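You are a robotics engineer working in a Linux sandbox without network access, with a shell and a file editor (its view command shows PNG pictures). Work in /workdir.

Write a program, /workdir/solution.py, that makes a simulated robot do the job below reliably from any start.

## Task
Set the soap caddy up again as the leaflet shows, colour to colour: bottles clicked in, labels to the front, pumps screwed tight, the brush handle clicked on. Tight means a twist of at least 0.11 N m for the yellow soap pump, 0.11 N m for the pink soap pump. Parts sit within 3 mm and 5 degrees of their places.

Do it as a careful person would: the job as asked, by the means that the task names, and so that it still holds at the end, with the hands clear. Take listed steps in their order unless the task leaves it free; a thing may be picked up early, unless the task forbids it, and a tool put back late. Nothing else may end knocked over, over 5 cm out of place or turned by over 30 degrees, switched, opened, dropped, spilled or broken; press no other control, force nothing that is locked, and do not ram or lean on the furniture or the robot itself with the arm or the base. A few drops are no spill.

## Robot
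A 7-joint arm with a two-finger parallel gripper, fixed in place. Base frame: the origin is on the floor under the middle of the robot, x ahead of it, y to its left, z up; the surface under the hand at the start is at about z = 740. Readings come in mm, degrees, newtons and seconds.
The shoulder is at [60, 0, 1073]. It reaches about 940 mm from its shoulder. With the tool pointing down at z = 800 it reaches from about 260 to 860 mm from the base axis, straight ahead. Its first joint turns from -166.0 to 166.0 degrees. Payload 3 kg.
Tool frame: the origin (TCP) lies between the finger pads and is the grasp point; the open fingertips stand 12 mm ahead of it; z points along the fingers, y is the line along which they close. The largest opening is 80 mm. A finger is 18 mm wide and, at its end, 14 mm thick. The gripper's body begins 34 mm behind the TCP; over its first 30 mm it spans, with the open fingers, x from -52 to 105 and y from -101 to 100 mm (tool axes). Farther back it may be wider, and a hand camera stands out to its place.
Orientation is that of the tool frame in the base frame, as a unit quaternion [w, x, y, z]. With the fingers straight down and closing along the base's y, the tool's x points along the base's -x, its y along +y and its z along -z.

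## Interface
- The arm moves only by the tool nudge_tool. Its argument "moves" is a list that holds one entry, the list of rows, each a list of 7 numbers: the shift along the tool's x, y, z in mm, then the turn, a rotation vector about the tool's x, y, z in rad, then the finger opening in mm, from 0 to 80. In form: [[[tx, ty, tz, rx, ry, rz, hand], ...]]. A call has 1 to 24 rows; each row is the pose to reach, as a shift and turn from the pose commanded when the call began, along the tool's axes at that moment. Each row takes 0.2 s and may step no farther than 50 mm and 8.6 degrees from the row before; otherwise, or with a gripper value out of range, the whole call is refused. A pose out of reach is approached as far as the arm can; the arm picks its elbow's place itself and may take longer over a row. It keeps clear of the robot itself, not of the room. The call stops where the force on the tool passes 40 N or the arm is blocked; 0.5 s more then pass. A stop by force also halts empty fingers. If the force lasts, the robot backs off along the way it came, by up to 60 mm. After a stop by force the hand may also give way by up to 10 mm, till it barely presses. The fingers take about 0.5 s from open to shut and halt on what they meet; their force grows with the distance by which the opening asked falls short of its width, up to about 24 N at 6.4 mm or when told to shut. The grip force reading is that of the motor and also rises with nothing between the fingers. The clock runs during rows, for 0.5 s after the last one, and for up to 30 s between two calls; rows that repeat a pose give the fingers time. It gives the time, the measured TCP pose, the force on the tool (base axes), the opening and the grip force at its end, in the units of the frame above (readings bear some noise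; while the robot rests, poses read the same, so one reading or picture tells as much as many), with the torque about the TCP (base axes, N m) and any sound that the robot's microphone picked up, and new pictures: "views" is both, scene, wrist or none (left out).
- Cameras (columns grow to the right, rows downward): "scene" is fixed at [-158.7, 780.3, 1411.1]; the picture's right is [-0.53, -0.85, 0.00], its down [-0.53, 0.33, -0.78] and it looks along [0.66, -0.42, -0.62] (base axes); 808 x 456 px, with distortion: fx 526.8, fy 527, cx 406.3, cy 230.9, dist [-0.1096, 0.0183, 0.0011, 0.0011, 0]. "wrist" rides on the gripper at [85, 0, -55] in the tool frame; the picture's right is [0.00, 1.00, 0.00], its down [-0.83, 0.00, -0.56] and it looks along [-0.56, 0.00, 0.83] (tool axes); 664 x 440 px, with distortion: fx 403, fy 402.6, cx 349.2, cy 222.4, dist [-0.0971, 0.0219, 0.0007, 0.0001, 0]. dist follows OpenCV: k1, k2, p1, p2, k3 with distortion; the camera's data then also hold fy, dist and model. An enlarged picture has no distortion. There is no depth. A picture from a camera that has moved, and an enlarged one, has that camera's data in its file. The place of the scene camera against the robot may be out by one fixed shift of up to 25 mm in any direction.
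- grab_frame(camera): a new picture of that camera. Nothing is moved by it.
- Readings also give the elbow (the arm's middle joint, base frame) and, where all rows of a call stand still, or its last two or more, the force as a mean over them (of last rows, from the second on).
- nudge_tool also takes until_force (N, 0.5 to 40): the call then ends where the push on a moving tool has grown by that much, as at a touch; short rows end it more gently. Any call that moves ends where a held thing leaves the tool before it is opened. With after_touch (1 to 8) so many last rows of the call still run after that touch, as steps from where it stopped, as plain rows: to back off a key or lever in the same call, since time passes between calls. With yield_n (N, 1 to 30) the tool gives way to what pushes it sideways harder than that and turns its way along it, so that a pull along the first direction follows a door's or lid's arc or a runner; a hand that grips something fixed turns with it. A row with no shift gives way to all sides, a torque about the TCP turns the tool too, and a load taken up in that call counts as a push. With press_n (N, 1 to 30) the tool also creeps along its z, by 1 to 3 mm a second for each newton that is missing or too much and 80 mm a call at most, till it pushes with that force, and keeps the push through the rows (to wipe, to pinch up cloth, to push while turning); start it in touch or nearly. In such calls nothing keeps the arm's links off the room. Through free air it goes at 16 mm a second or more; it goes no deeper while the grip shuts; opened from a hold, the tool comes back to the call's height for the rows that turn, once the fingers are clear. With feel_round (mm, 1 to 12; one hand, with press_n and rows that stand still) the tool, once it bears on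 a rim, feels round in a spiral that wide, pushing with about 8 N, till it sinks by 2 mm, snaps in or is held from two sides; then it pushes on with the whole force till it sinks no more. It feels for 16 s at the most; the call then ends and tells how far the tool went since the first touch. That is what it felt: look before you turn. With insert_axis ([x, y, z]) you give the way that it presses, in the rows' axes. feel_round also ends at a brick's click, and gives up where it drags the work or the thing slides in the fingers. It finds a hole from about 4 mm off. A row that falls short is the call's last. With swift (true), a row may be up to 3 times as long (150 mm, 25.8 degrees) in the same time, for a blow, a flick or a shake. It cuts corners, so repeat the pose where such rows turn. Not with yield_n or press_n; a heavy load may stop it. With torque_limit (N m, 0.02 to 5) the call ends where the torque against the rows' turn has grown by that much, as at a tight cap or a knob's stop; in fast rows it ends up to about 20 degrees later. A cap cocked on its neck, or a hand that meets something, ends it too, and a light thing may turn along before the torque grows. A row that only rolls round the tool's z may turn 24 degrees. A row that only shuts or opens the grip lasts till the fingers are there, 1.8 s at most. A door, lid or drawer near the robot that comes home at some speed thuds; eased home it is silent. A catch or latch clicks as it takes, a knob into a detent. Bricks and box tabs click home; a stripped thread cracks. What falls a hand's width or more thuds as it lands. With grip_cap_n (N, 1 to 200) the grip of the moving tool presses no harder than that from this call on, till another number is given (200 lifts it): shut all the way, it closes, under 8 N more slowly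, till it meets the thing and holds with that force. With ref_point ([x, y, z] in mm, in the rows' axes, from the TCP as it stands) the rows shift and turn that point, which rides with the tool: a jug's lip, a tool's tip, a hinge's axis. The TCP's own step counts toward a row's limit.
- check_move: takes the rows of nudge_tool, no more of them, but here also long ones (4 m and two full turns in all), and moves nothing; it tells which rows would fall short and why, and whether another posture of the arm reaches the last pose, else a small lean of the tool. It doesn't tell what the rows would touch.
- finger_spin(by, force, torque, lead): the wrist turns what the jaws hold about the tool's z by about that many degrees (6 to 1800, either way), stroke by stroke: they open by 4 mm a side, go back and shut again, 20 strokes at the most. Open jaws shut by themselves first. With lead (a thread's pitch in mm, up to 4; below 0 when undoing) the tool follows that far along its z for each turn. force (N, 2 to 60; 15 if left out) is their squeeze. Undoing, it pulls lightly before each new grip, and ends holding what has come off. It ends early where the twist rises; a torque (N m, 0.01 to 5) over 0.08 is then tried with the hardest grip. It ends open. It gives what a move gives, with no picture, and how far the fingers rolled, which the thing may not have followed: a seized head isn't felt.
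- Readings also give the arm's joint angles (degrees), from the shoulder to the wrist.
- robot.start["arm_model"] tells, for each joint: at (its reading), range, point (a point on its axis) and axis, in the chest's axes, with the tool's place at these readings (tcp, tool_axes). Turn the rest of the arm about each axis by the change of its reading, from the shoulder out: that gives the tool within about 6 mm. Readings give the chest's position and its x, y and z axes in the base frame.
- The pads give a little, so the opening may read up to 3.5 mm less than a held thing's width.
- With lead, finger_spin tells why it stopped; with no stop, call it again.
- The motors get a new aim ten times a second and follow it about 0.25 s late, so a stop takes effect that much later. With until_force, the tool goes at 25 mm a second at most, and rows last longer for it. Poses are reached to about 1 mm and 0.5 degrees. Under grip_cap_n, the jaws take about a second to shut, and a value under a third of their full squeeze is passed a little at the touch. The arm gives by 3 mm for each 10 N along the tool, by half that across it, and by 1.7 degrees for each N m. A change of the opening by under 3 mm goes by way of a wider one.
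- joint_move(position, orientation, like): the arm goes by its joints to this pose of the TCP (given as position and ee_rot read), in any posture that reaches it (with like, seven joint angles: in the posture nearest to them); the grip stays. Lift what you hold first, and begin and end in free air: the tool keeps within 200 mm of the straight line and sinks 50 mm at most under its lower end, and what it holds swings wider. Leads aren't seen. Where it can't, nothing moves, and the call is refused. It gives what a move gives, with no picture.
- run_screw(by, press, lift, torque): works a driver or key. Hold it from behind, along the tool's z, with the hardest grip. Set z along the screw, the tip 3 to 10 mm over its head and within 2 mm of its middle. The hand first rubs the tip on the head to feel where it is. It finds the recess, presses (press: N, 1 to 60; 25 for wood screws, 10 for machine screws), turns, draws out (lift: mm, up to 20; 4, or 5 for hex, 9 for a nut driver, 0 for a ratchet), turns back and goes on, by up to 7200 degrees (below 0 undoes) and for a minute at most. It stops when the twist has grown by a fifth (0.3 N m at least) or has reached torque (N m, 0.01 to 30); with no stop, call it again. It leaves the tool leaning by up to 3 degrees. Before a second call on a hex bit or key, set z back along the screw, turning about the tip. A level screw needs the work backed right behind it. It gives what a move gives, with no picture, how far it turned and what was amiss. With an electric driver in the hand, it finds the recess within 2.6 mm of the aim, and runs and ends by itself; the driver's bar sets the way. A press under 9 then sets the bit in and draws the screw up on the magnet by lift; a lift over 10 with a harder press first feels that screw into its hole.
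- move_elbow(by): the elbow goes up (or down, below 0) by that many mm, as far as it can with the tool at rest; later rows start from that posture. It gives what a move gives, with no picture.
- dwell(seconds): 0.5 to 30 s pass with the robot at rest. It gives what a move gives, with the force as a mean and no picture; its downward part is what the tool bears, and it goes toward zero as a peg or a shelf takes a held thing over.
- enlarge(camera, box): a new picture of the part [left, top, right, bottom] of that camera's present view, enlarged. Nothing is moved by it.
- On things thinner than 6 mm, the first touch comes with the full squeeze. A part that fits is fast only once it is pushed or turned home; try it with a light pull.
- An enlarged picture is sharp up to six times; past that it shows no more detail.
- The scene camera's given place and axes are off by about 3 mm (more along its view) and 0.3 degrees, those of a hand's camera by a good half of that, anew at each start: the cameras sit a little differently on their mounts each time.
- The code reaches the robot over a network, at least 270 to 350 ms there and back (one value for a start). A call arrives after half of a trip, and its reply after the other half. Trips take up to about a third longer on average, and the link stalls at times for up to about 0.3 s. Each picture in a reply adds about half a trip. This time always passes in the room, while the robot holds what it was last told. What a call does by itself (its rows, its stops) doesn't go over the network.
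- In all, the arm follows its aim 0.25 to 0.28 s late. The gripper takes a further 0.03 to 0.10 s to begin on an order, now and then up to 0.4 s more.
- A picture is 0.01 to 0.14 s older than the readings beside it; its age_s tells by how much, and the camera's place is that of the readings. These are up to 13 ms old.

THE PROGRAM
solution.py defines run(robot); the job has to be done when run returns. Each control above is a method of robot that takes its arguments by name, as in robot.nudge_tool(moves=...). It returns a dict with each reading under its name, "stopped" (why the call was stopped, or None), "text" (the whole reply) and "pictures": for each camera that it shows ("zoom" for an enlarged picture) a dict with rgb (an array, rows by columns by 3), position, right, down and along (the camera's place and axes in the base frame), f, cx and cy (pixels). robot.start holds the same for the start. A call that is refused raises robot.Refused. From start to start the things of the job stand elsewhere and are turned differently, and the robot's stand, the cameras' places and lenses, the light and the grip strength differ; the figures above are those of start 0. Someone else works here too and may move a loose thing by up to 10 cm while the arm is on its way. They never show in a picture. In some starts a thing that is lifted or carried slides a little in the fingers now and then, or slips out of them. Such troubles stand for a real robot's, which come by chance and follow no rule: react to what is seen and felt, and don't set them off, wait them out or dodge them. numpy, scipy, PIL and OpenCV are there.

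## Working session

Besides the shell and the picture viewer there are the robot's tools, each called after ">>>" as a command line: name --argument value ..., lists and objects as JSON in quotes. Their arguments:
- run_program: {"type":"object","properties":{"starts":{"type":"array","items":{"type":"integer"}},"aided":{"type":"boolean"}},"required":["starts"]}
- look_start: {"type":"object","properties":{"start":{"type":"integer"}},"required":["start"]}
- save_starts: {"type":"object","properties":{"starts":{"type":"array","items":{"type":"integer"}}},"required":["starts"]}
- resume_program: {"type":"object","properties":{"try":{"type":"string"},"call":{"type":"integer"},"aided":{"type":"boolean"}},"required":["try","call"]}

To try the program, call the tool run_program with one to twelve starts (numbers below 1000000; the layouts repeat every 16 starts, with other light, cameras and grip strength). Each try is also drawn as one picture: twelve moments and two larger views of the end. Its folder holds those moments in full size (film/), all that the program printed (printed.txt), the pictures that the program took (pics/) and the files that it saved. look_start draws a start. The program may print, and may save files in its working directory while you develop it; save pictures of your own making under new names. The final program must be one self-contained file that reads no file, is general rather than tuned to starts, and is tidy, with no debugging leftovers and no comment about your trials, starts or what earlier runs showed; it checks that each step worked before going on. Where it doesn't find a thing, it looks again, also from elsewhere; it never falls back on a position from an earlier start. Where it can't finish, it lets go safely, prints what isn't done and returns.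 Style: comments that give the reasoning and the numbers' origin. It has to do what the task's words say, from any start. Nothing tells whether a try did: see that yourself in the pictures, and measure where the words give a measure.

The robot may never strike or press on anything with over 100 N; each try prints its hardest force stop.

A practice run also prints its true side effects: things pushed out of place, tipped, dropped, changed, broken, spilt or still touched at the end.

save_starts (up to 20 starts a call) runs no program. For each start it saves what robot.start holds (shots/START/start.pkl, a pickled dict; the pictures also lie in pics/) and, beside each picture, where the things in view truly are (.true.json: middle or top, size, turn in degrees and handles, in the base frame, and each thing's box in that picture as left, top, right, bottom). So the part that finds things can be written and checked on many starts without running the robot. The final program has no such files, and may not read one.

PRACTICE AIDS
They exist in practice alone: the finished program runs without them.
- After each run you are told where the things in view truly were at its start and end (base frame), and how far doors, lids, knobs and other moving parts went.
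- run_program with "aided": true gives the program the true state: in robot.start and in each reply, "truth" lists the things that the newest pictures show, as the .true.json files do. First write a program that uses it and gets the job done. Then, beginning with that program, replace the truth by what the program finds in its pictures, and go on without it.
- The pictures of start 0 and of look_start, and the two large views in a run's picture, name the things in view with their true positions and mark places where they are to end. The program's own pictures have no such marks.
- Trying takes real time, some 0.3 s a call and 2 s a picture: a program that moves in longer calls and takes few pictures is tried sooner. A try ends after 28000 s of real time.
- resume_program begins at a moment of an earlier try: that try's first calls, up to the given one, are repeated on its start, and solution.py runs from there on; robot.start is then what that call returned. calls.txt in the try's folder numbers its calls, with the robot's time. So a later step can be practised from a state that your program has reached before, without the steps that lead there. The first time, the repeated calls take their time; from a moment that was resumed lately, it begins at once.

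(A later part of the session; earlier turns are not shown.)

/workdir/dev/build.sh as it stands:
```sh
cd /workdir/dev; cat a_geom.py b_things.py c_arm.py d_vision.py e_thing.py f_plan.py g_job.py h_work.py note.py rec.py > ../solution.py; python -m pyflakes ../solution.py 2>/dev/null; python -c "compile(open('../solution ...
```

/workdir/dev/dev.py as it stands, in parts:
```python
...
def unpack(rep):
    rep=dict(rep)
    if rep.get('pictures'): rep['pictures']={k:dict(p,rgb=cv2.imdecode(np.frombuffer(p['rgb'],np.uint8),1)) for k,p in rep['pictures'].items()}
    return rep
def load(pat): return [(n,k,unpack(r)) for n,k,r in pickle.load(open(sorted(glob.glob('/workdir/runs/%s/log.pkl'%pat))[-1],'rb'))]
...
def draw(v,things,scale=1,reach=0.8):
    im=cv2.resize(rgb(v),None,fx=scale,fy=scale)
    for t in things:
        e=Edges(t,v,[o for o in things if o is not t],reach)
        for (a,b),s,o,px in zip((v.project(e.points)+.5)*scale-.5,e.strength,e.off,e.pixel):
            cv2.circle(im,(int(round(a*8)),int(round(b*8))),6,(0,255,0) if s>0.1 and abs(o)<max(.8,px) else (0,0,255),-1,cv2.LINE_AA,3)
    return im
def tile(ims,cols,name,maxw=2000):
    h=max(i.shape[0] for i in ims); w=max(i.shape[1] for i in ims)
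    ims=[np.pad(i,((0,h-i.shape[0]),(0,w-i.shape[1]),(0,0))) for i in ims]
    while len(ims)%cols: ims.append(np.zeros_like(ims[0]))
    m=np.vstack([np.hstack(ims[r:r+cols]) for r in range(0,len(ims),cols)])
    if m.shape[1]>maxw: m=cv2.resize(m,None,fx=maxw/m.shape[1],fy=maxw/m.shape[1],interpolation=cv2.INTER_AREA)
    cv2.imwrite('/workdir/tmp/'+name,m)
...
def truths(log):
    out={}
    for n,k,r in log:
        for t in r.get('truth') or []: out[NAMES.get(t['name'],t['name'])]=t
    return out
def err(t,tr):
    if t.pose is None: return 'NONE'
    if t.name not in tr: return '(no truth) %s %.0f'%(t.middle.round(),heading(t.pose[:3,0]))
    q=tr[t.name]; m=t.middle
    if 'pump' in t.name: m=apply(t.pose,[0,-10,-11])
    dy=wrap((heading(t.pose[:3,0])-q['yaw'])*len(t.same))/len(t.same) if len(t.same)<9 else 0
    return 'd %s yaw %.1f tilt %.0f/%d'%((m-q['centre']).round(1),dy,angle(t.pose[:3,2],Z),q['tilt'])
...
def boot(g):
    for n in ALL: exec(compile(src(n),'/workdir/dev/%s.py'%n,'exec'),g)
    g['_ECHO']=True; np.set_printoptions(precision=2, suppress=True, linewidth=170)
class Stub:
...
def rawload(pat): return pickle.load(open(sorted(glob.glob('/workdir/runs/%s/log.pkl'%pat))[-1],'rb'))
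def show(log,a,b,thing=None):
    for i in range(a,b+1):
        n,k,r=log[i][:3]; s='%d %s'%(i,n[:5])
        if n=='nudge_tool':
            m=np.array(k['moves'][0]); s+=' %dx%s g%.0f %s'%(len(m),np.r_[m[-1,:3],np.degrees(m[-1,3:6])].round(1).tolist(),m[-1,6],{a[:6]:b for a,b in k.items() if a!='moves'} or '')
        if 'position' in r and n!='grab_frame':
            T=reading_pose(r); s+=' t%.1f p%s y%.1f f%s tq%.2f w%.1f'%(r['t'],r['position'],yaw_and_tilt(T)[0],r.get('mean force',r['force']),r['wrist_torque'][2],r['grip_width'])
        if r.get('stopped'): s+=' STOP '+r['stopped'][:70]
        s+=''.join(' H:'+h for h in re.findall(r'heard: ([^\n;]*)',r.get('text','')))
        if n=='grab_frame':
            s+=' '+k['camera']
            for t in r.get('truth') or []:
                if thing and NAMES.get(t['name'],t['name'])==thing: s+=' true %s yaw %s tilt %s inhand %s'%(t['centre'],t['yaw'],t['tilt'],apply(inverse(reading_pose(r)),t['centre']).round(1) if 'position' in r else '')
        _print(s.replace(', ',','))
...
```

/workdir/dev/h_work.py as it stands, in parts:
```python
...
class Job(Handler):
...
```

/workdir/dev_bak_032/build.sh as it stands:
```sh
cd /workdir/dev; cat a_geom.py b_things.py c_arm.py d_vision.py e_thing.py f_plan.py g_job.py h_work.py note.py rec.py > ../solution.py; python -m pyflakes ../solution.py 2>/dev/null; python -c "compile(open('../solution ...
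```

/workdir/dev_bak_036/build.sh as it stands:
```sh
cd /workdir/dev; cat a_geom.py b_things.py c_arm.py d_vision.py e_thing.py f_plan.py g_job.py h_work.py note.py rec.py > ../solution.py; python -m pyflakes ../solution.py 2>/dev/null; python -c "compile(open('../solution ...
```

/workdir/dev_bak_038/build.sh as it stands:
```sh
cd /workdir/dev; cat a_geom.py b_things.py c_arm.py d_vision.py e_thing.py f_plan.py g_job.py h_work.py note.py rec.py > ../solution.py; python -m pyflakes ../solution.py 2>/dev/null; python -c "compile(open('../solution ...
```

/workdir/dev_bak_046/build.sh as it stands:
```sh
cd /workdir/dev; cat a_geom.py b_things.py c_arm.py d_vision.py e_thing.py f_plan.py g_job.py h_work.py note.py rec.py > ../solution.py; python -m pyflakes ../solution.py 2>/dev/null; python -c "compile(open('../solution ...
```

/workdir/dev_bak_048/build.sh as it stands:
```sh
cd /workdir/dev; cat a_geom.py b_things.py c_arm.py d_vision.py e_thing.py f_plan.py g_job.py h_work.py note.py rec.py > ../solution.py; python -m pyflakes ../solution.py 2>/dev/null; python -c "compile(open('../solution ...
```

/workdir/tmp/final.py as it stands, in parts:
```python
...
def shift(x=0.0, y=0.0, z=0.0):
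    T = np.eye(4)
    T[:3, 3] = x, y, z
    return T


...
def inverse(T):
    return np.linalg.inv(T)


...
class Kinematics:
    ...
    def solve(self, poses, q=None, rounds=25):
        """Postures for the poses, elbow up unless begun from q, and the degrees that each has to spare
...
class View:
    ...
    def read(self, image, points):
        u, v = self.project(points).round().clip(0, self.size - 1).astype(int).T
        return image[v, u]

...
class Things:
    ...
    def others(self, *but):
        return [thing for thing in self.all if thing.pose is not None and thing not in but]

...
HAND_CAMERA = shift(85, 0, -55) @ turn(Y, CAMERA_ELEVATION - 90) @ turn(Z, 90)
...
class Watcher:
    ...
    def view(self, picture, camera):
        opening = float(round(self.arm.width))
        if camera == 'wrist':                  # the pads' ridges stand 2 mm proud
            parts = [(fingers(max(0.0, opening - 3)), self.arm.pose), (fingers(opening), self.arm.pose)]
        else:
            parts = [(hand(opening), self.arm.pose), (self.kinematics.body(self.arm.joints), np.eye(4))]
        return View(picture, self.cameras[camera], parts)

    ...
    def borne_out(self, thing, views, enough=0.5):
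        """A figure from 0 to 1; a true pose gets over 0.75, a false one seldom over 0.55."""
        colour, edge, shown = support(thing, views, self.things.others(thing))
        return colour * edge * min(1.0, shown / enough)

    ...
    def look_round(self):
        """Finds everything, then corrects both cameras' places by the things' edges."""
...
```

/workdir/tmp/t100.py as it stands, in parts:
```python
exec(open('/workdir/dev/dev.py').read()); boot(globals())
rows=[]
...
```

```bash
cd /workdir; bash dev/build.sh
```

```text
(no output)
```

>>> run_program --starts '[2002]' --aided true

```text
start 2002: the program ran to its end; ended at 992 s after 452 calls; force stops 0; side effects: none; picture: runs/050_start2002/film.png
truly, at the start (base frame, mm): soap caddy middle [494.0, 249.0, 760.0], turned 32.0 degrees; sponge rack middle [299.0, 452.0, 763.0], turned 139.0 degrees; scouring sponge middle [656.0, 50.0, 768.0], turned 59.0 degrees; brush head middle [487.0, 425.0, 763.0], turned 10.0 degrees; dish soap bottle middle [276.0, 627.0, 796.0], turned -70.0 degrees; yellow soap pump middle [713.0, 225.0, 811.0], turned -69.0 degrees; hand soap bottle middle [383.0, 370.0, 796.0], turned -11.0 degrees; pink soap pump middle [733.0, 173.0, 811.0], turned -69.0 degrees; brush handle middle [762.0, 125.0, 806.0], turned -69.0 degrees
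truly, at the end (base frame, mm): soap caddy middle [495.0, 249.0, 760.0], turned 32.0 degrees; sponge rack middle [468.0, 233.0, 777.0], turned -148.0 degrees; scouring sponge middle [468.0, 233.0, 786.0], turned 32.0 degrees; brush head middle [536.0, 275.0, 777.0], turned 2.0 degrees; dish soap bottle middle [399.0, 189.0, 810.0], turned 31.0 degrees; yellow soap pump middle [404.0, 181.0, 841.0], turned 32.0 degrees; hand soap bottle middle [590.0, 309.0, 810.0], turned 30.0 degrees; pink soap pump middle [596.0, 301.0, 841.0], turned 32.0 degrees; brush handle middle [536.0, 275.0, 848.0], turned -44.0 degrees; drying stand middle [742.0, 177.0, 781.0], turned -69.0 degrees
The caddy is set up.
calls 452 cpu 143
```

```bash
cd /workdir; export OMP_NUM_THREADS=1 OPENBLAS_NUM_THREADS=1; cat runs/049_start2002/pics/028_scene.json | head -c 700; echo; cat > dev/repics.py <<'E'
exec(open('/workdir/dev/dev.py').read()); boot(globals())
def replay(run,like):
    """A Job fed with the saved pictures of a run that has no log."""
    files=sorted(glob.glob('/workdir/runs/%s/pics/*.png'%run))
    def pic(f):
        p=json.load(open(f[:-4]+'.json')); p['rgb']=cv2.imread(f)[...,::-1].copy(); return p
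    start=dict(unpack(rawload(like)[0][2])); start['pictures']={f.split('_')[-1][:-4]:pic(f) for f in files[:2]}
    J=Job(Stub(start)); J.queue=files[2:]; J.seen=[]
    def look(camera='wrist'):
        f=J.queue.pop(0); assert camera in f,(camera,f); p=pic(f)
        if camera=='wrist':
            C=shift(*p['position']); C[:3,:3]=Rotation.from_matrix(np.c_[p['right'],p['down'],p['along']]).as_matrix()
            J.arm.pose=J.arm.aim=C@inverse(HAND_CAMERA); J.arm.joints=J.kinematics.solve([J.arm.pose])[0][0]
        v=J.view(p,camera); v.file=f[-13:-4]; J.seen.append(v); _print('  look',v.file); return v
    J.look=look; J.travel=lambda *a,**k:None; J.by={t.name:t for t in J.things.all}
    return J
E
cat > tmp/t101.py <<'E'
exec(open('/workdir/dev/repics.py').read())
J=replay('049_start2002','050_start2002'); tr=truths(rawload('050_start2002')[:40])
os_=J.search
def search(t,v):
    r=os_(t,v); _print(t.name,err(t,tr), r and round(J.borne_out(t,v),2)); return r
J.search=search
J.look_round()
for t in J.things.all: _print(t.name,err(t,tr))
tile([draw(v,J.things.others()) for v in J.seen[:6]],3,'a.png')
E
python tmp/t101.py
```

```text
{"position": [617.1, -400.9, 1919.7], "right": [0.9819, 0.1894, 0.0], "down": [0.1566, -0.8117, -0.5626], "along": [-0.1066, 0.5524, -0.8267], "f": 543.0, "cx": 406.3, "cy": 230.9, "fy": 543.2, "dist": [-0.1096, 0.0183, 0.0011, 0.0011, 0], "model": "radial", "age_s": 0.03}
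  look 006_wrist
  look 012_wrist
  look 018_wrist
  look 022_wrist
  look 027_wrist
leaflet d [ 0.3 -0.7 -1.4] yaw 0.2 tilt 0/0 0.92
caddy d [ 0.7 -0.2  1. ] yaw 0.0 tilt 0/0 0.98
yellow bottle d [1.7 0.2 0. ] yaw -0.0 tilt 0/0 0.94
pink bottle d [0.8 0.8 0. ] yaw -0.3 tilt 0/0 0.93
sponge d [0.2 0.4 0. ] yaw 0.4 tilt 0/0 0.95
drying stand d [0.5 0.2 0. ] yaw -0.2 tilt 0/0 0.85
yellow pump d [ 1.5  0.1 -1. ] yaw -0.6 tilt 0/0 0.9
pink pump d [ 0.5  0.6 -0. ] yaw -0.3 tilt 0/0 0.84
brush handle d [-0.3  0.9 -0.4] yaw 0.0 tilt 1/0 0.8
brush head d [ 1.2 -0.4  0.5] yaw 0.0 tilt 0/0 0.9
rack d [ 1.6  1.3 -0.9] yaw 0.1 tilt 0/0 0.93Traceback (most recent call last):
  File "/workdir/tmp/t101.py", line 7, in <module>
    J.look_round()
    ~~~~~~~~~~~~^^
  File "/workdir/dev/g_job.py", line 303, in look_round
    close.append(self.look_at(things.caddy, close, distance=330))
                 ~~~~~~~~~~~~^^^^^^^^^^^^^^^^^^^^^^^^^^^^^^^^^^^
  File "/workdir/dev/g_job.py", line 201, in look_at
    return self.look()
           ~~~~~~~~~^^
  File "<string>", line 10, in look
AssertionError: ('wrist', '/workdir/runs/049_start2002/pics/028_scene.png')
```

```bash
cd /workdir; export OMP_NUM_THREADS=1 OPENBLAS_NUM_THREADS=1; head -32 runs/049_start2002/calls.txt | tr '\n' ';'; echo; ls runs/050_start2002/pics | grep png | head -14 | tr '\n' ' '; python - <<'E'
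import cv2,glob,numpy as np
fs=sorted(glob.glob('/workdir/runs/049_start2002/pics/*.png'))
ims=[cv2.resize(cv2.imread(f),(332,220),interpolation=cv2.INTER_AREA) for f in fs]
for i,f in zip(ims,fs): cv2.putText(i,f[-13:-4],(3,14),0,0.5,(0,255,255),1)
while len(ims)%5: ims.append(ims[0]*0)
cv2.imwrite('/workdir/tmp/a.png',np.vstack([np.hstack(ims[i:i+5]) for i in range(0,len(ims),5)]))
E
```

```text
1 6.3 s check_move;2 8.2 s nudge_tool;3 12.7 s nudge_tool;4 13.0 s grab_frame;5 14.4 s move_elbow;6 14.8 s check_move;7 17.1 s nudge_tool;8 18.1 s nudge_tool;9 18.5 s grab_frame;10 20.3 s move_elbow;11 20.7 s check_move;12 21.7 s nudge_tool;13 24.0 s nudge_tool;14 24.3 s grab_frame;15 25.0 s check_move;16 27.4 s nudge_tool;17 28.5 s nudge_tool;18 28.8 s grab_frame;19 29.6 s check_move;20 30.6 s nudge_tool;21 32.9 s nudge_tool;22 33.2 s grab_frame;23 63.7 s grab_frame;24 73.8 s check_move;25 79.3 s nudge_tool;26 80.3 s nudge_tool;27 80.7 s grab_frame;28 81.3 s check_move;29 82.3 s nudge_tool;30 84.8 s nudge_tool;31 85.1 s grab_frame;32 85.9 s check_move;
000_scene.png 000_wrist.png 006_wrist.png 012_wrist.png 018_wrist.png 022_wrist.png 027_wrist.png 033_wrist.png 039_wrist.png 046_wrist.png 051_wrist.png 052_scene.png 057_wrist.png 064_wrist.png 
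```

View /workdir/tmp/a.png

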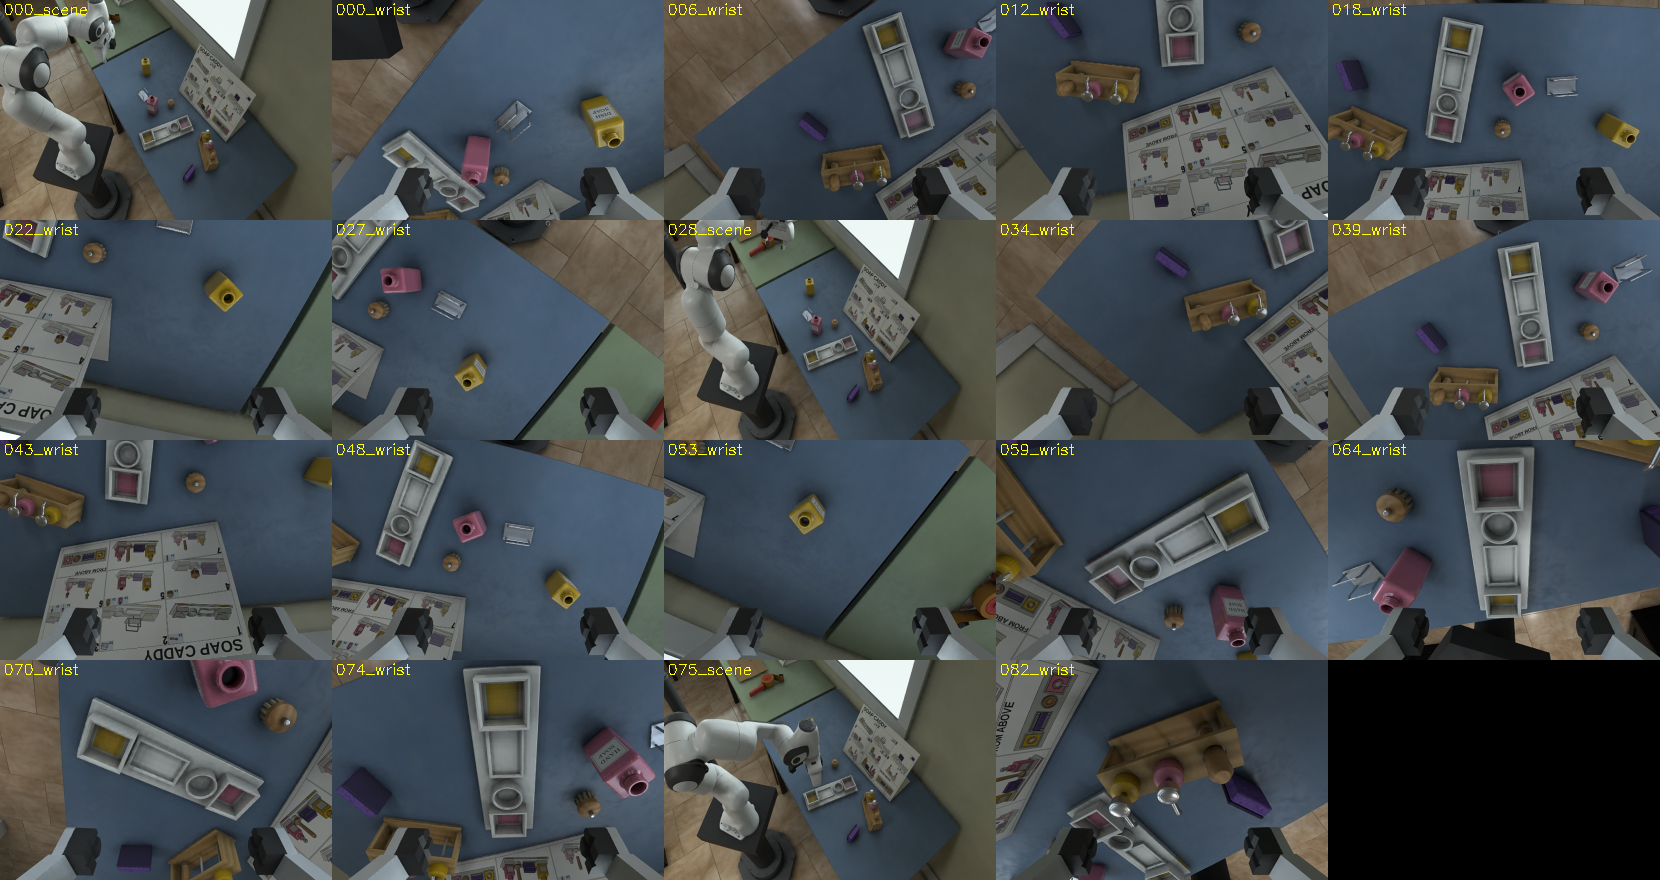

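```bash
cd /workdir; wc -l dev/*.py; cat dev/g_job.py
```

```text
   224 dev/a_geom.py
    88 dev/b_things.py
   262 dev/c_arm.py
   405 dev/d_vision.py
    93 dev/dev.py
    81 dev/devfit.py
    12 dev/devjob.py
    27 dev/e1.py
    11 dev/e10.py
    24 dev/e11.py
     8 dev/e12.py
    28 dev/e13.py
    13 dev/e14.py
    25 dev/e15.py
    14 dev/e16.py
    22 dev/e2.py
    33 dev/e3.py
    27 dev/e4.py
    26 dev/e5.py
    27 dev/e6.py
    10 dev/e7.py
     8 dev/e8.py
    20 dev/e9.py
   168 dev/e_thing.py
     9 dev/ed.py
     7 dev/f1.py
    13 dev/f2.py
     8 dev/f3.py
    19 dev/f4.py
    16 dev/f5.py
   180 dev/f_plan.py
   326 dev/g_job.py
   623 dev/h_work.py
    33 dev/inject.py
    63 dev/lib0.py
    17 dev/lib1.py
    11 dev/note.py
    18 dev/ortho.py
    31 dev/rec.py
    16 dev/repics.py
    23 dev/replay.py
    15 dev/s1.py
    30 dev/shapes_dev.py
    12 dev/x1.py
    15 dev/x2.py
    14 dev/x3.py
  3155 total


# ---------------------------------------------------------------------------
# Looking, and keeping track of where everything is
# ---------------------------------------------------------------------------

def leeway(mm, degrees, freedom):
    return np.repeat([mm, np.radians(degrees)], 3) * freedom


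class Watcher:
    """Moves the hand through free air, takes pictures and keeps the things' poses up to date."""

    def __init__(self, robot):
        self.robot, self.arm, self.things = robot, Arm(robot), Things()
        self.kinematics = self.arm.kinematics
        pictures = robot.start['pictures']
        self.cameras = {'wrist': Camera(pictures['wrist'], 2, 0.2), 'scene': Camera(pictures['scene'], 20, 0.3)}
        self.held = self.in_hand = self.sought = self.grasp = self.table = None
        self.calibrated = False
        self.first_view = self.view(pictures['scene'], 'scene')

    def room(self, *but):
        return Room(self.things.others(self.held, *but), self.kinematics, self.first_view.given[:3, 3])

    def view(self, picture, camera):
        opening = float(round(self.arm.width))
        if camera == 'wrist':                  # the pads' ridges stand 2 mm proud
            parts = [(fingers(max(0.0, opening - 3)), self.arm.pose), (fingers(opening), self.arm.pose)]
        else:
            parts = [(hand(opening), self.arm.pose), (self.kinematics.body(self.arm.joints), np.eye(4))]
        return View(picture, self.cameras[camera], parts)

    def look(self, camera='wrist'):
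        """A picture of its own, since one that comes with a move may be from before the arm stood still."""
        reply = self.robot.grab_frame(camera=camera)
        self.arm.listen(reply)
        if self.held:
            self.held.pose = self.arm.pose @ self.in_hand
        return self.view(reply['pictures'][camera], camera)

    def travel(self, goal, floor=ABOVE_ALL):
        """Goes to a pose by a clear way. The empty hand crosses above everything, since things may have been
        moved; a held thing is carried no higher than it has to be, as long as all things' places are known."""
        arm = self.arm
        solids = [(hand(float(round(arm.width))), np.eye(4))]
        if self.held:
            solids.append((self.held.shape, self.in_hand))
            floor = TABLE + 15 if self.things.others() == self.things.all else floor
        arm.lift_elbow()
        if abs(arm.joints[2]) > 70 and not self.held:
            self.repose(goal)
        for last in (bool(self.held), True):
            for legs, path in itertools.islice(self.room().routes(arm.pose, arm.joints, goal, solids, floor), 6):
                if arm.can_follow(path):
                    for pose, turning in legs:
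                        if max(abs(turning), *gap(arm.aim, pose)) > 2:
                            arm.reach(pose, turning=turning, step=35 if self.held else 48)
                    return
            if last:
                raise Trouble('there is no clear way for the ' + (self.held.name if self.held else 'hand'))
            self.repose(goal)

    def repose(self, goal):
        """Where no straight way leads, or the shoulder is wound up, the arm goes by its joints to a plain posture
        on the goal's side, high enough for the 50 mm that such a move may sink."""
        arm, shoulder = self.arm, self.kinematics.shoulder
        high = ABOVE_ALL + 170
        plain = tool_pose(shoulder * [1, 1, 0] + 560 * unit((goal[:3, 3] - shoulder) * [1, 1, 0]) + high * Z,
                          yaw_and_tilt(goal)[0])
        arm.move(above_all(arm.pose), step=25)
        for remedy in (arm.unwind, lambda: arm.move(shift(*(plain - arm.pose)[:3, 3] / 2) @ arm.pose)):
            arm.move(raised(arm.pose, max(0, high - arm.pose[2, 3])))
            if lowest(hand(OPEN), arm.pose) < ABOVE_ALL + 50:
                remedy()
        arm.by_joints(plain, self.kinematics.solve([plain])[0][0])

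    def survey(self, again=False):
        """Pictures from 540 mm of all of the table that is in reach; other ones the second time."""
        top = self.table or TableTop([self.first_view])
        offsets = top.points[top.inside > 0] - self.kinematics.shoulder
        offsets = offsets[np.hypot(*offsets.T[:2]) < 800]
        centre = heading(offsets.mean(0))
        # A picture reaches some 35 degrees round to each side.
        span = np.clip(np.percentile(wrap(heading(offsets.T) - centre), [3, 97]) + [18, -18], [-45, 20], [-20, 45])
        views = []
        for k, azimuth in enumerate(centre + np.linspace(*span, 5)):
            radius, elevation = ((560, 76), (780, 64))[(k + again) % 2]
            target = self.kinematics.shoulder * [1, 1, 0] + apply(turn(Z, azimuth), [radius, 0, TABLE])
            self.travel(eye_pose(target, azimuth, elevation, 540), floor=1060)
            views.append(self.look())
        return views

    def refine(self, thing, views, freedom=None, mm=6.0):
        """Fits a thing by its edges. One that stands on the table or in the caddy is level; one that hangs in
        the stand or on another part may lean a little. How high and aslant a fallen one lies only shows from
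        two sides."""
        if freedom is None:
            sides = [view.pose[:3, 3] - thing.middle for view in views]
            if thing.upright:
                freedom = STANDING if np.abs(LEVELS - thing.pose[2, 3]).min() < 0.01 else RESTING
            else:
                freedom = TUMBLED if max(angle(side, sides[-1]) for side in sides) > 25 else RESTING
        fit({thing: leeway(mm, 2 * mm, freedom)}, views, self.things.others(thing),
            reaches=(4, 2.5, 1.5, 1, 0.6, 0.4)[0 if mm > 3 else 2:])

    def borne_out(self, thing, views, enough=0.5):
        """A figure from 0 to 1; a true pose gets over 0.75, a false one seldom over 0.55."""
        colour, edge, shown = support(thing, views, self.things.others(thing))
        return colour * edge * min(1.0, shown / enough)

    def search(self, thing, views):
        """Tries the likely poses, then upright ones anywhere, then any at all. Tells whether it was found."""
        evidence = Evidence(thing, views, self.things.others(thing), None if thing.printed else self.table)
        size, things = max(10.0, thing.shape.radius / 5), self.things
        astray = thing is things.rack and thing.lifted and not thing.seated

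        def rounds():
            yield thing.likely + self.usual_places(thing), None
            close = [view for view in views if astray and np.linalg.norm(view.pose[:3, 3] - things.caddy.middle) < 400]
            if len(close) > 1:
                wires = WireEvidence(thing, close, things.others(thing), things.caddy)
                yield from (([wires.best()], TUMBLED) for _ in range(3))
            for height, freedom in ((thing.height, STANDING), (None, TUMBLED), (None, TUMBLED)):
                poses = evidence.guesses(2500 if height else 9000, height)
                if len(poses) and (height or thing.holds):
                    yield [evidence.climb(poses, freedom, size, 40 if height else 120)[0]], freedom

        best, best_pose = 0.55, None
        for poses, freedom in rounds():
            for thing.pose in poses:
                for _ in range(2):
                    thing.pose = which_way(thing, views, self.things.others(thing))[0]
                    self.refine(thing, views, freedom)
                    if thing.printed:
                        self.slide(thing, views)
                quality = self.borne_out(thing, views)
                # The caddy's rims and shadows bear out a rack that isn't there by up to 0.78.
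                if thing is things.rack and not thing.seated and things.caddy.covers(thing.middle):
                    quality = (quality - 0.23) * astray
                if thing in things.parts and things.leaflet.covers(thing.middle, margin=-10 if thing.lifted else 10):
                    quality = 0                # only its picture
                if quality > best:
                    best, best_pose = quality, thing.pose
            if best > 0.72:
                break
        thing.pose, thing.views = best_pose, [view for view in views if view.camera is self.cameras['wrist']]
        if best_pose is not None:
            self.set_level(thing)
        return best_pose is not None

    def slide(self, thing, views):
        """The leaflet's long edges don't tell where it is along them, and the wall behind is as grey as it is."""
        poses, qualities = [thing.pose @ shift(x) for x in np.arange(-90, 91, 2.5)], []
        for thing.pose in poses:
            qualities.append(self.borne_out(thing, views))
        thing.pose = poses[np.argmax(qualities)]

    def usual_places(self, thing):
        """Besides the stand, a part may be in its place already; a pump also loosely."""
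        things = self.things
        if thing not in things.parts or things.caddy.pose is None:
            return things.hangs(thing)
        rises = (0, COLLAR_LOOSE - COLLAR_TIGHT) if thing.spouted else (0,)
        return things.hangs(thing) + [raised(things.place_of(thing), by) for by in rises] + things.askew(thing)

    def set_level(self, thing):
        """A thing found within the fit's error of standing on the table or in the caddy does stand there. The
        sponge looks the same upside down: it is taken to have turned as little as can be."""
        if thing is self.things.sponge:
            top = thing.likely[0][:3, 2] if thing.likely else Z
            if thing.pose[:3, 2] @ top < 0 if abs(thing.pose[2, 2]) < 0.5 else thing.pose[2, 2] < 0:
                thing.pose = thing.pose @ about(thing.shape.middle * Z, turn(Y, 180))
        floor = min(LEVELS, key=lambda z: abs(thing.pose[2, 3] - z))
        if thing.tilt < 5 and abs(thing.pose[2, 3] - floor) < 3 and thing.height == TABLE:
            level = turn(Z, heading(thing.pose[:3, 0]))
            thing.pose = shift(*(thing.middle - apply(level, thing.shape.middle))[:2], floor) @ level

    def look_at(self, thing, earlier=(), distance=250, above=0):
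        """A close picture from above everything: from a side that shows the thing well and is unlike
        those of the earlier views."""
        room, middle, options = self.room(), thing.middle + above * Z, []
        others, points = self.things.others(thing), apply(thing.pose, thing.shape.skin[::20])
        sides = [unit(view.pose[:3, 3] - middle) for view in earlier]
        for azimuth, elevation in itertools.product(range(0, 360, 30), (56, 42, 72)):
            pose = eye_pose(middle, azimuth, elevation, distance)
            lacking = max(0, ABOVE_ALL - lowest(hand(OPEN), pose)) / np.sin(np.radians(elevation))
            pose = eye_pose(middle, azimuth, elevation, distance + lacking)
            eye = (pose @ HAND_CAMERA)[:3, 3]
            hidden = np.zeros(len(points), bool)
            for other in others:
                hidden |= other.shape.hides(*(apply(inverse(other.pose), p) for p in (points, eye)))
            new = min([angle(eye - middle, side) for side in sides] + [60])
            degrees = gap(self.arm.pose, pose)[1]
            options.append((3 * hidden.mean() - new / 20 + abs(elevation - 54) / 40 + degrees / 400, pose))
        reach, postures = room.reach([pose for _, pose in options], back=0)
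        for k in np.argsort([cost for cost, _ in options] + reach)[:12]:
            pose = options[k][1]
            if reach[k] < np.inf and room.clearance(hand(OPEN), [pose]) > 15 and room.arm_clear([postures[k]]):
                self.travel(pose)
                return self.look()
        raise Trouble('there is no place from which to look at the ' + thing.name)

    def tell_way(self, thing):
        """Turns a thing's pose to where its label, spout or dark side is, if its views show that. A spout is
        too thin to be told from afar."""
        pose, lead = which_way(thing, thing.views, self.things.others(thing))
        note('way', thing.name, lead)
        close = any(np.linalg.norm(view.pose[:3, 3] - thing.middle) < 400 for view in thing.views)
        sure = close and lead > 0.35 if thing.spouted else lead > 0.25
        if sure or not thing.way_known:
            thing.pose, thing.way_known = pose, sure
        return thing.way_known

    def find(self, thing):
        """Looks for a thing from where the hand is, then over the whole table, then again from elsewhere.
        What seems to be it is looked at closely from two sides."""
        for attempt in range(3):
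            views = [self.look('scene')] + (self.survey(again=attempt == 2) if attempt else [self.look()])
            if not self.search(thing, views) and not self.suspect(thing, views):
                if attempt == 2 or not thing.lifted or thing not in self.things.parts:
                    continue
                thing.pose = self.things.place_of(thing)       # on the caddy it is hardest to make out from afar
            close = [self.look_at(thing)]
            close.append(self.look_at(thing, close))
            thing.forget()
            if self.search(thing, close):
                return
        raise Trouble('the %s is not to be found' % thing.name)

    def suspect(self, thing, views):
        """Takes the best match by colour alone as a place worth a closer look."""
        evidence = Evidence(thing, views, self.things.others(thing), self.table)
        poses = evidence.guesses(6000)
        if len(poses):
            pose, score = evidence.climb(poses, TUMBLED)
            thing.pose = pose if score > 0.25 else None
        return thing.pose is not None

    def study(self, thing):
        """Makes sure of a thing's pose, and tells whether it could also be seen which way it faces."""
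        if thing.pose is None:
            self.find(thing)
        for _ in range(3):
            if thing.way_known or self.tell_way(thing):
                return True
            self.confirm(thing, self.look_at(thing, thing.views))
        return self.tell_way(thing)

    def confirm(self, thing, view, mm=6.0):
        """Betters a thing's pose by a new close view, and tells whether that shows enough of it to do so.
        It is trouble if the thing isn't there any more."""
        before = thing.pose
        if support(thing, [view], self.things.others(thing))[2] < 0.3:
            return False
        self.refine(thing, [view], mm=mm)
        if not thing.way_known:
            thing.pose = which_way(thing, thing.views + [view], self.things.others(thing))[0]
        if self.borne_out(thing, [view], enough=0.3) < 0.42:
            thing.pose = before
            thing.forget()
            raise Trouble('the %s is not where it was' % thing.name)
        sight = unit(thing.middle - view.pose[:3, 3])
        moved = np.linalg.norm(np.cross(sight, thing.middle - apply(before, thing.shape.middle))) > 2.7
        thing.views = [view] if moved else thing.views + [view]
        self.refine(thing, thing.views[-3:], mm=2)
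        return True

    def review(self, views):
        """Forgets whatever the views plainly show not to be in its place; that is trouble. From very near, a
        millimetre of error looks as bad as that; from afar, only the bare table tells."""
        def missing(thing, view):
            others, distance = self.things.others(thing), np.linalg.norm(view.pose[:3, 3] - thing.middle)
            if distance < 150 or distance > 450 and not vacated(thing, view, others):
                return False
            colour, edge, shown = support(thing, [view], others)
            return edge < 0.6 if distance > 450 else shown > 0.5 and (colour < 0.45 or edge < 0.35)

        gone = [thing for thing in self.things.others(self.held) if any(missing(thing, view) for view in views)]
        for thing in gone:
            thing.forget()
        if gone:
            raise Trouble('moved: ' + ', '.join(thing.name for thing in gone))

    def look_round(self):
        """Finds everything, then corrects both cameras' places by the things' edges."""
        things = self.things
        views = self.survey()
        self.table = TableTop(views)
        for thing in things.all:
            thing.forget()
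        for thing in things.all:
            self.search(thing, views)
        if things.leaflet.pose is None:
            self.search(things.leaflet, views + [self.look('scene')])
        if things.caddy.pose is None:
            views += self.survey(again=True)
            if not self.search(things.caddy, views):
                raise Trouble('the caddy is not to be found')
        # Seen from all sides, the caddy only stays in one place if the hand's camera is where it is taken to be.
        close = []
        for _ in range(4):
            close.append(self.look_at(things.caddy, close, distance=330))
        standing = [thing for thing in things.others(things.leaflet) if thing.pose[2, 3] == TABLE]
        fit({thing: leeway(5, 5, STANDING) for thing in standing}, views + close, things.others(*standing),
            [self.cameras['wrist']], reaches=(3, 2, 1.5, 1, 0.6, 0.4))
        for thing in things.others():
            if self.borne_out(thing, close) > 0.6:
                thing.views += close
            if thing not in standing:
                self.refine(thing, thing.views)
        self.place_scene_camera(self.look('scene'))
        self.calibrated = True

    def place_scene_camera(self, view):
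        """It may be out by 25 mm: first the shift that suits the colours best, then the edges."""
        known, camera = self.things.others(), view.camera
        shifts = twisted(np.c_[list(itertools.product(range(-28, 29, 4), repeat=3)), np.zeros((15 ** 3, 3))])
        shifts = shifts[np.linalg.norm(shifts[:, :3, 3], axis=1) < 31]
        colours = view.unexplained([], None)
        best = shifts[sum(thing.marks.score(shifts @ thing.pose, view, colours) for thing in known).argmax()]
        camera.correction = shift(*(-best[:3, 3] @ view.given[:3, :3]))
        fit({thing: np.zeros(6) for thing in known if not thing.printed}, [view], [self.things.leaflet][:
            self.things.leaflet in known], [camera], reaches=(4, 3, 2, 1.5))
        if self.things.leaflet in known:
            self.refine(self.things.leaflet, self.things.leaflet.views + [view])
```

```bash
cd /workdir; cat runs/049_start2002/printed.txt; cat runs/049_start2002/calls.txt | head -40; cat tmp/t101.py; cat dev/repics.py
```

```text
rack in place: there is no way yet to take the rack to its place
rack in place: there is no way yet to take the rack to its place
rack in place: there is no way yet to take the rack to its place
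rack in place: there is no way yet to take the rack to its place
rack in place: there is no way yet to take the rack to its place
rack in place: there is no way yet to take the rack to its place
rack in place: there is no way yet to take the rack to its place
rack in place: there is no way yet to take the rack to its place
rack in place: there is no way yet to take the rack to its place
Not done: rack in place, sponge in place, brush head in place, yellow bottle clicked in place, pink bottle clicked in place, yellow pump on its bottle, yellow pump tight, yellow pump facing the front, pink pump on its bottle, pink pump tight, pink pump facing the front, yellow bottle still clicked in, pink bottle still clicked in, brush handle clicked in place, the result checked
1 6.3 s check_move
2 8.2 s nudge_tool
3 12.7 s nudge_tool
4 13.0 s grab_frame
5 14.4 s move_elbow
6 14.8 s check_move
7 17.1 s nudge_tool
8 18.1 s nudge_tool
9 18.5 s grab_frame
10 20.3 s move_elbow
11 20.7 s check_move
12 21.7 s nudge_tool
13 24.0 s nudge_tool
14 24.3 s grab_frame
15 25.0 s check_move
16 27.4 s nudge_tool
17 28.5 s nudge_tool
18 28.8 s grab_frame
19 29.6 s check_move
20 30.6 s nudge_tool
21 32.9 s nudge_tool
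22 33.2 s grab_frame
23 63.7 s grab_frame
24 73.8 s check_move
25 79.3 s nudge_tool
26 80.3 s nudge_tool
27 80.7 s grab_frame
28 81.3 s check_move
29 82.3 s nudge_tool
30 84.8 s nudge_tool
31 85.1 s grab_frame
32 85.9 s check_move
33 88.5 s nudge_tool
34 89.5 s nudge_tool
35 89.9 s grab_frame
36 90.6 s check_move
37 91.7 s nudge_tool
38 94.1 s nudge_tool
39 94.5 s grab_frame
40 95.3 s check_move
exec(open('/workdir/dev/repics.py').read())
J=replay('049_start2002','050_start2002'); tr=truths(rawload('050_start2002')[:40])
os_=J.search
def search(t,v):
    r=os_(t,v); _print(t.name,err(t,tr), r and round(J.borne_out(t,v),2)); return r
J.search=search
J.look_round()
for t in J.things.all: _print(t.name,err(t,tr))
tile([draw(v,J.things.others()) for v in J.seen[:6]],3,'a.png')
exec(open('/workdir/dev/dev.py').read()); boot(globals())
def replay(run,like):
    """A Job fed with the saved pictures of a run that has no log."""
    files=sorted(glob.glob('/workdir/runs/%s/pics/*.png'%run))
    def pic(f):
        p=json.load(open(f[:-4]+'.json')); p['rgb']=cv2.imread(f)[...,::-1].copy(); return p
    start=dict(unpack(rawload(like)[0][2])); start['pictures']={f.split('_')[-1][:-4]:pic(f) for f in files[:2]}
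    J=Job(Stub(start)); J.queue=files[2:]; J.seen=[]
    def look(camera='wrist'):
        f=J.queue.pop(0); assert camera in f,(camera,f); p=pic(f)
        if camera=='wrist':
            C=shift(*p['position']); C[:3,:3]=Rotation.from_matrix(np.c_[p['right'],p['down'],p['along']]).as_matrix()
            J.arm.pose=J.arm.aim=C@inverse(HAND_CAMERA); J.arm.joints=J.kinematics.solve([J.arm.pose])[0][0]
        v=J.view(p,camera); v.file=f[-13:-4]; J.seen.append(v); _print('  look',v.file); return v
    J.look=look; J.travel=lambda *a,**k:None; J.by={t.name:t for t in J.things.all}
    return J
```

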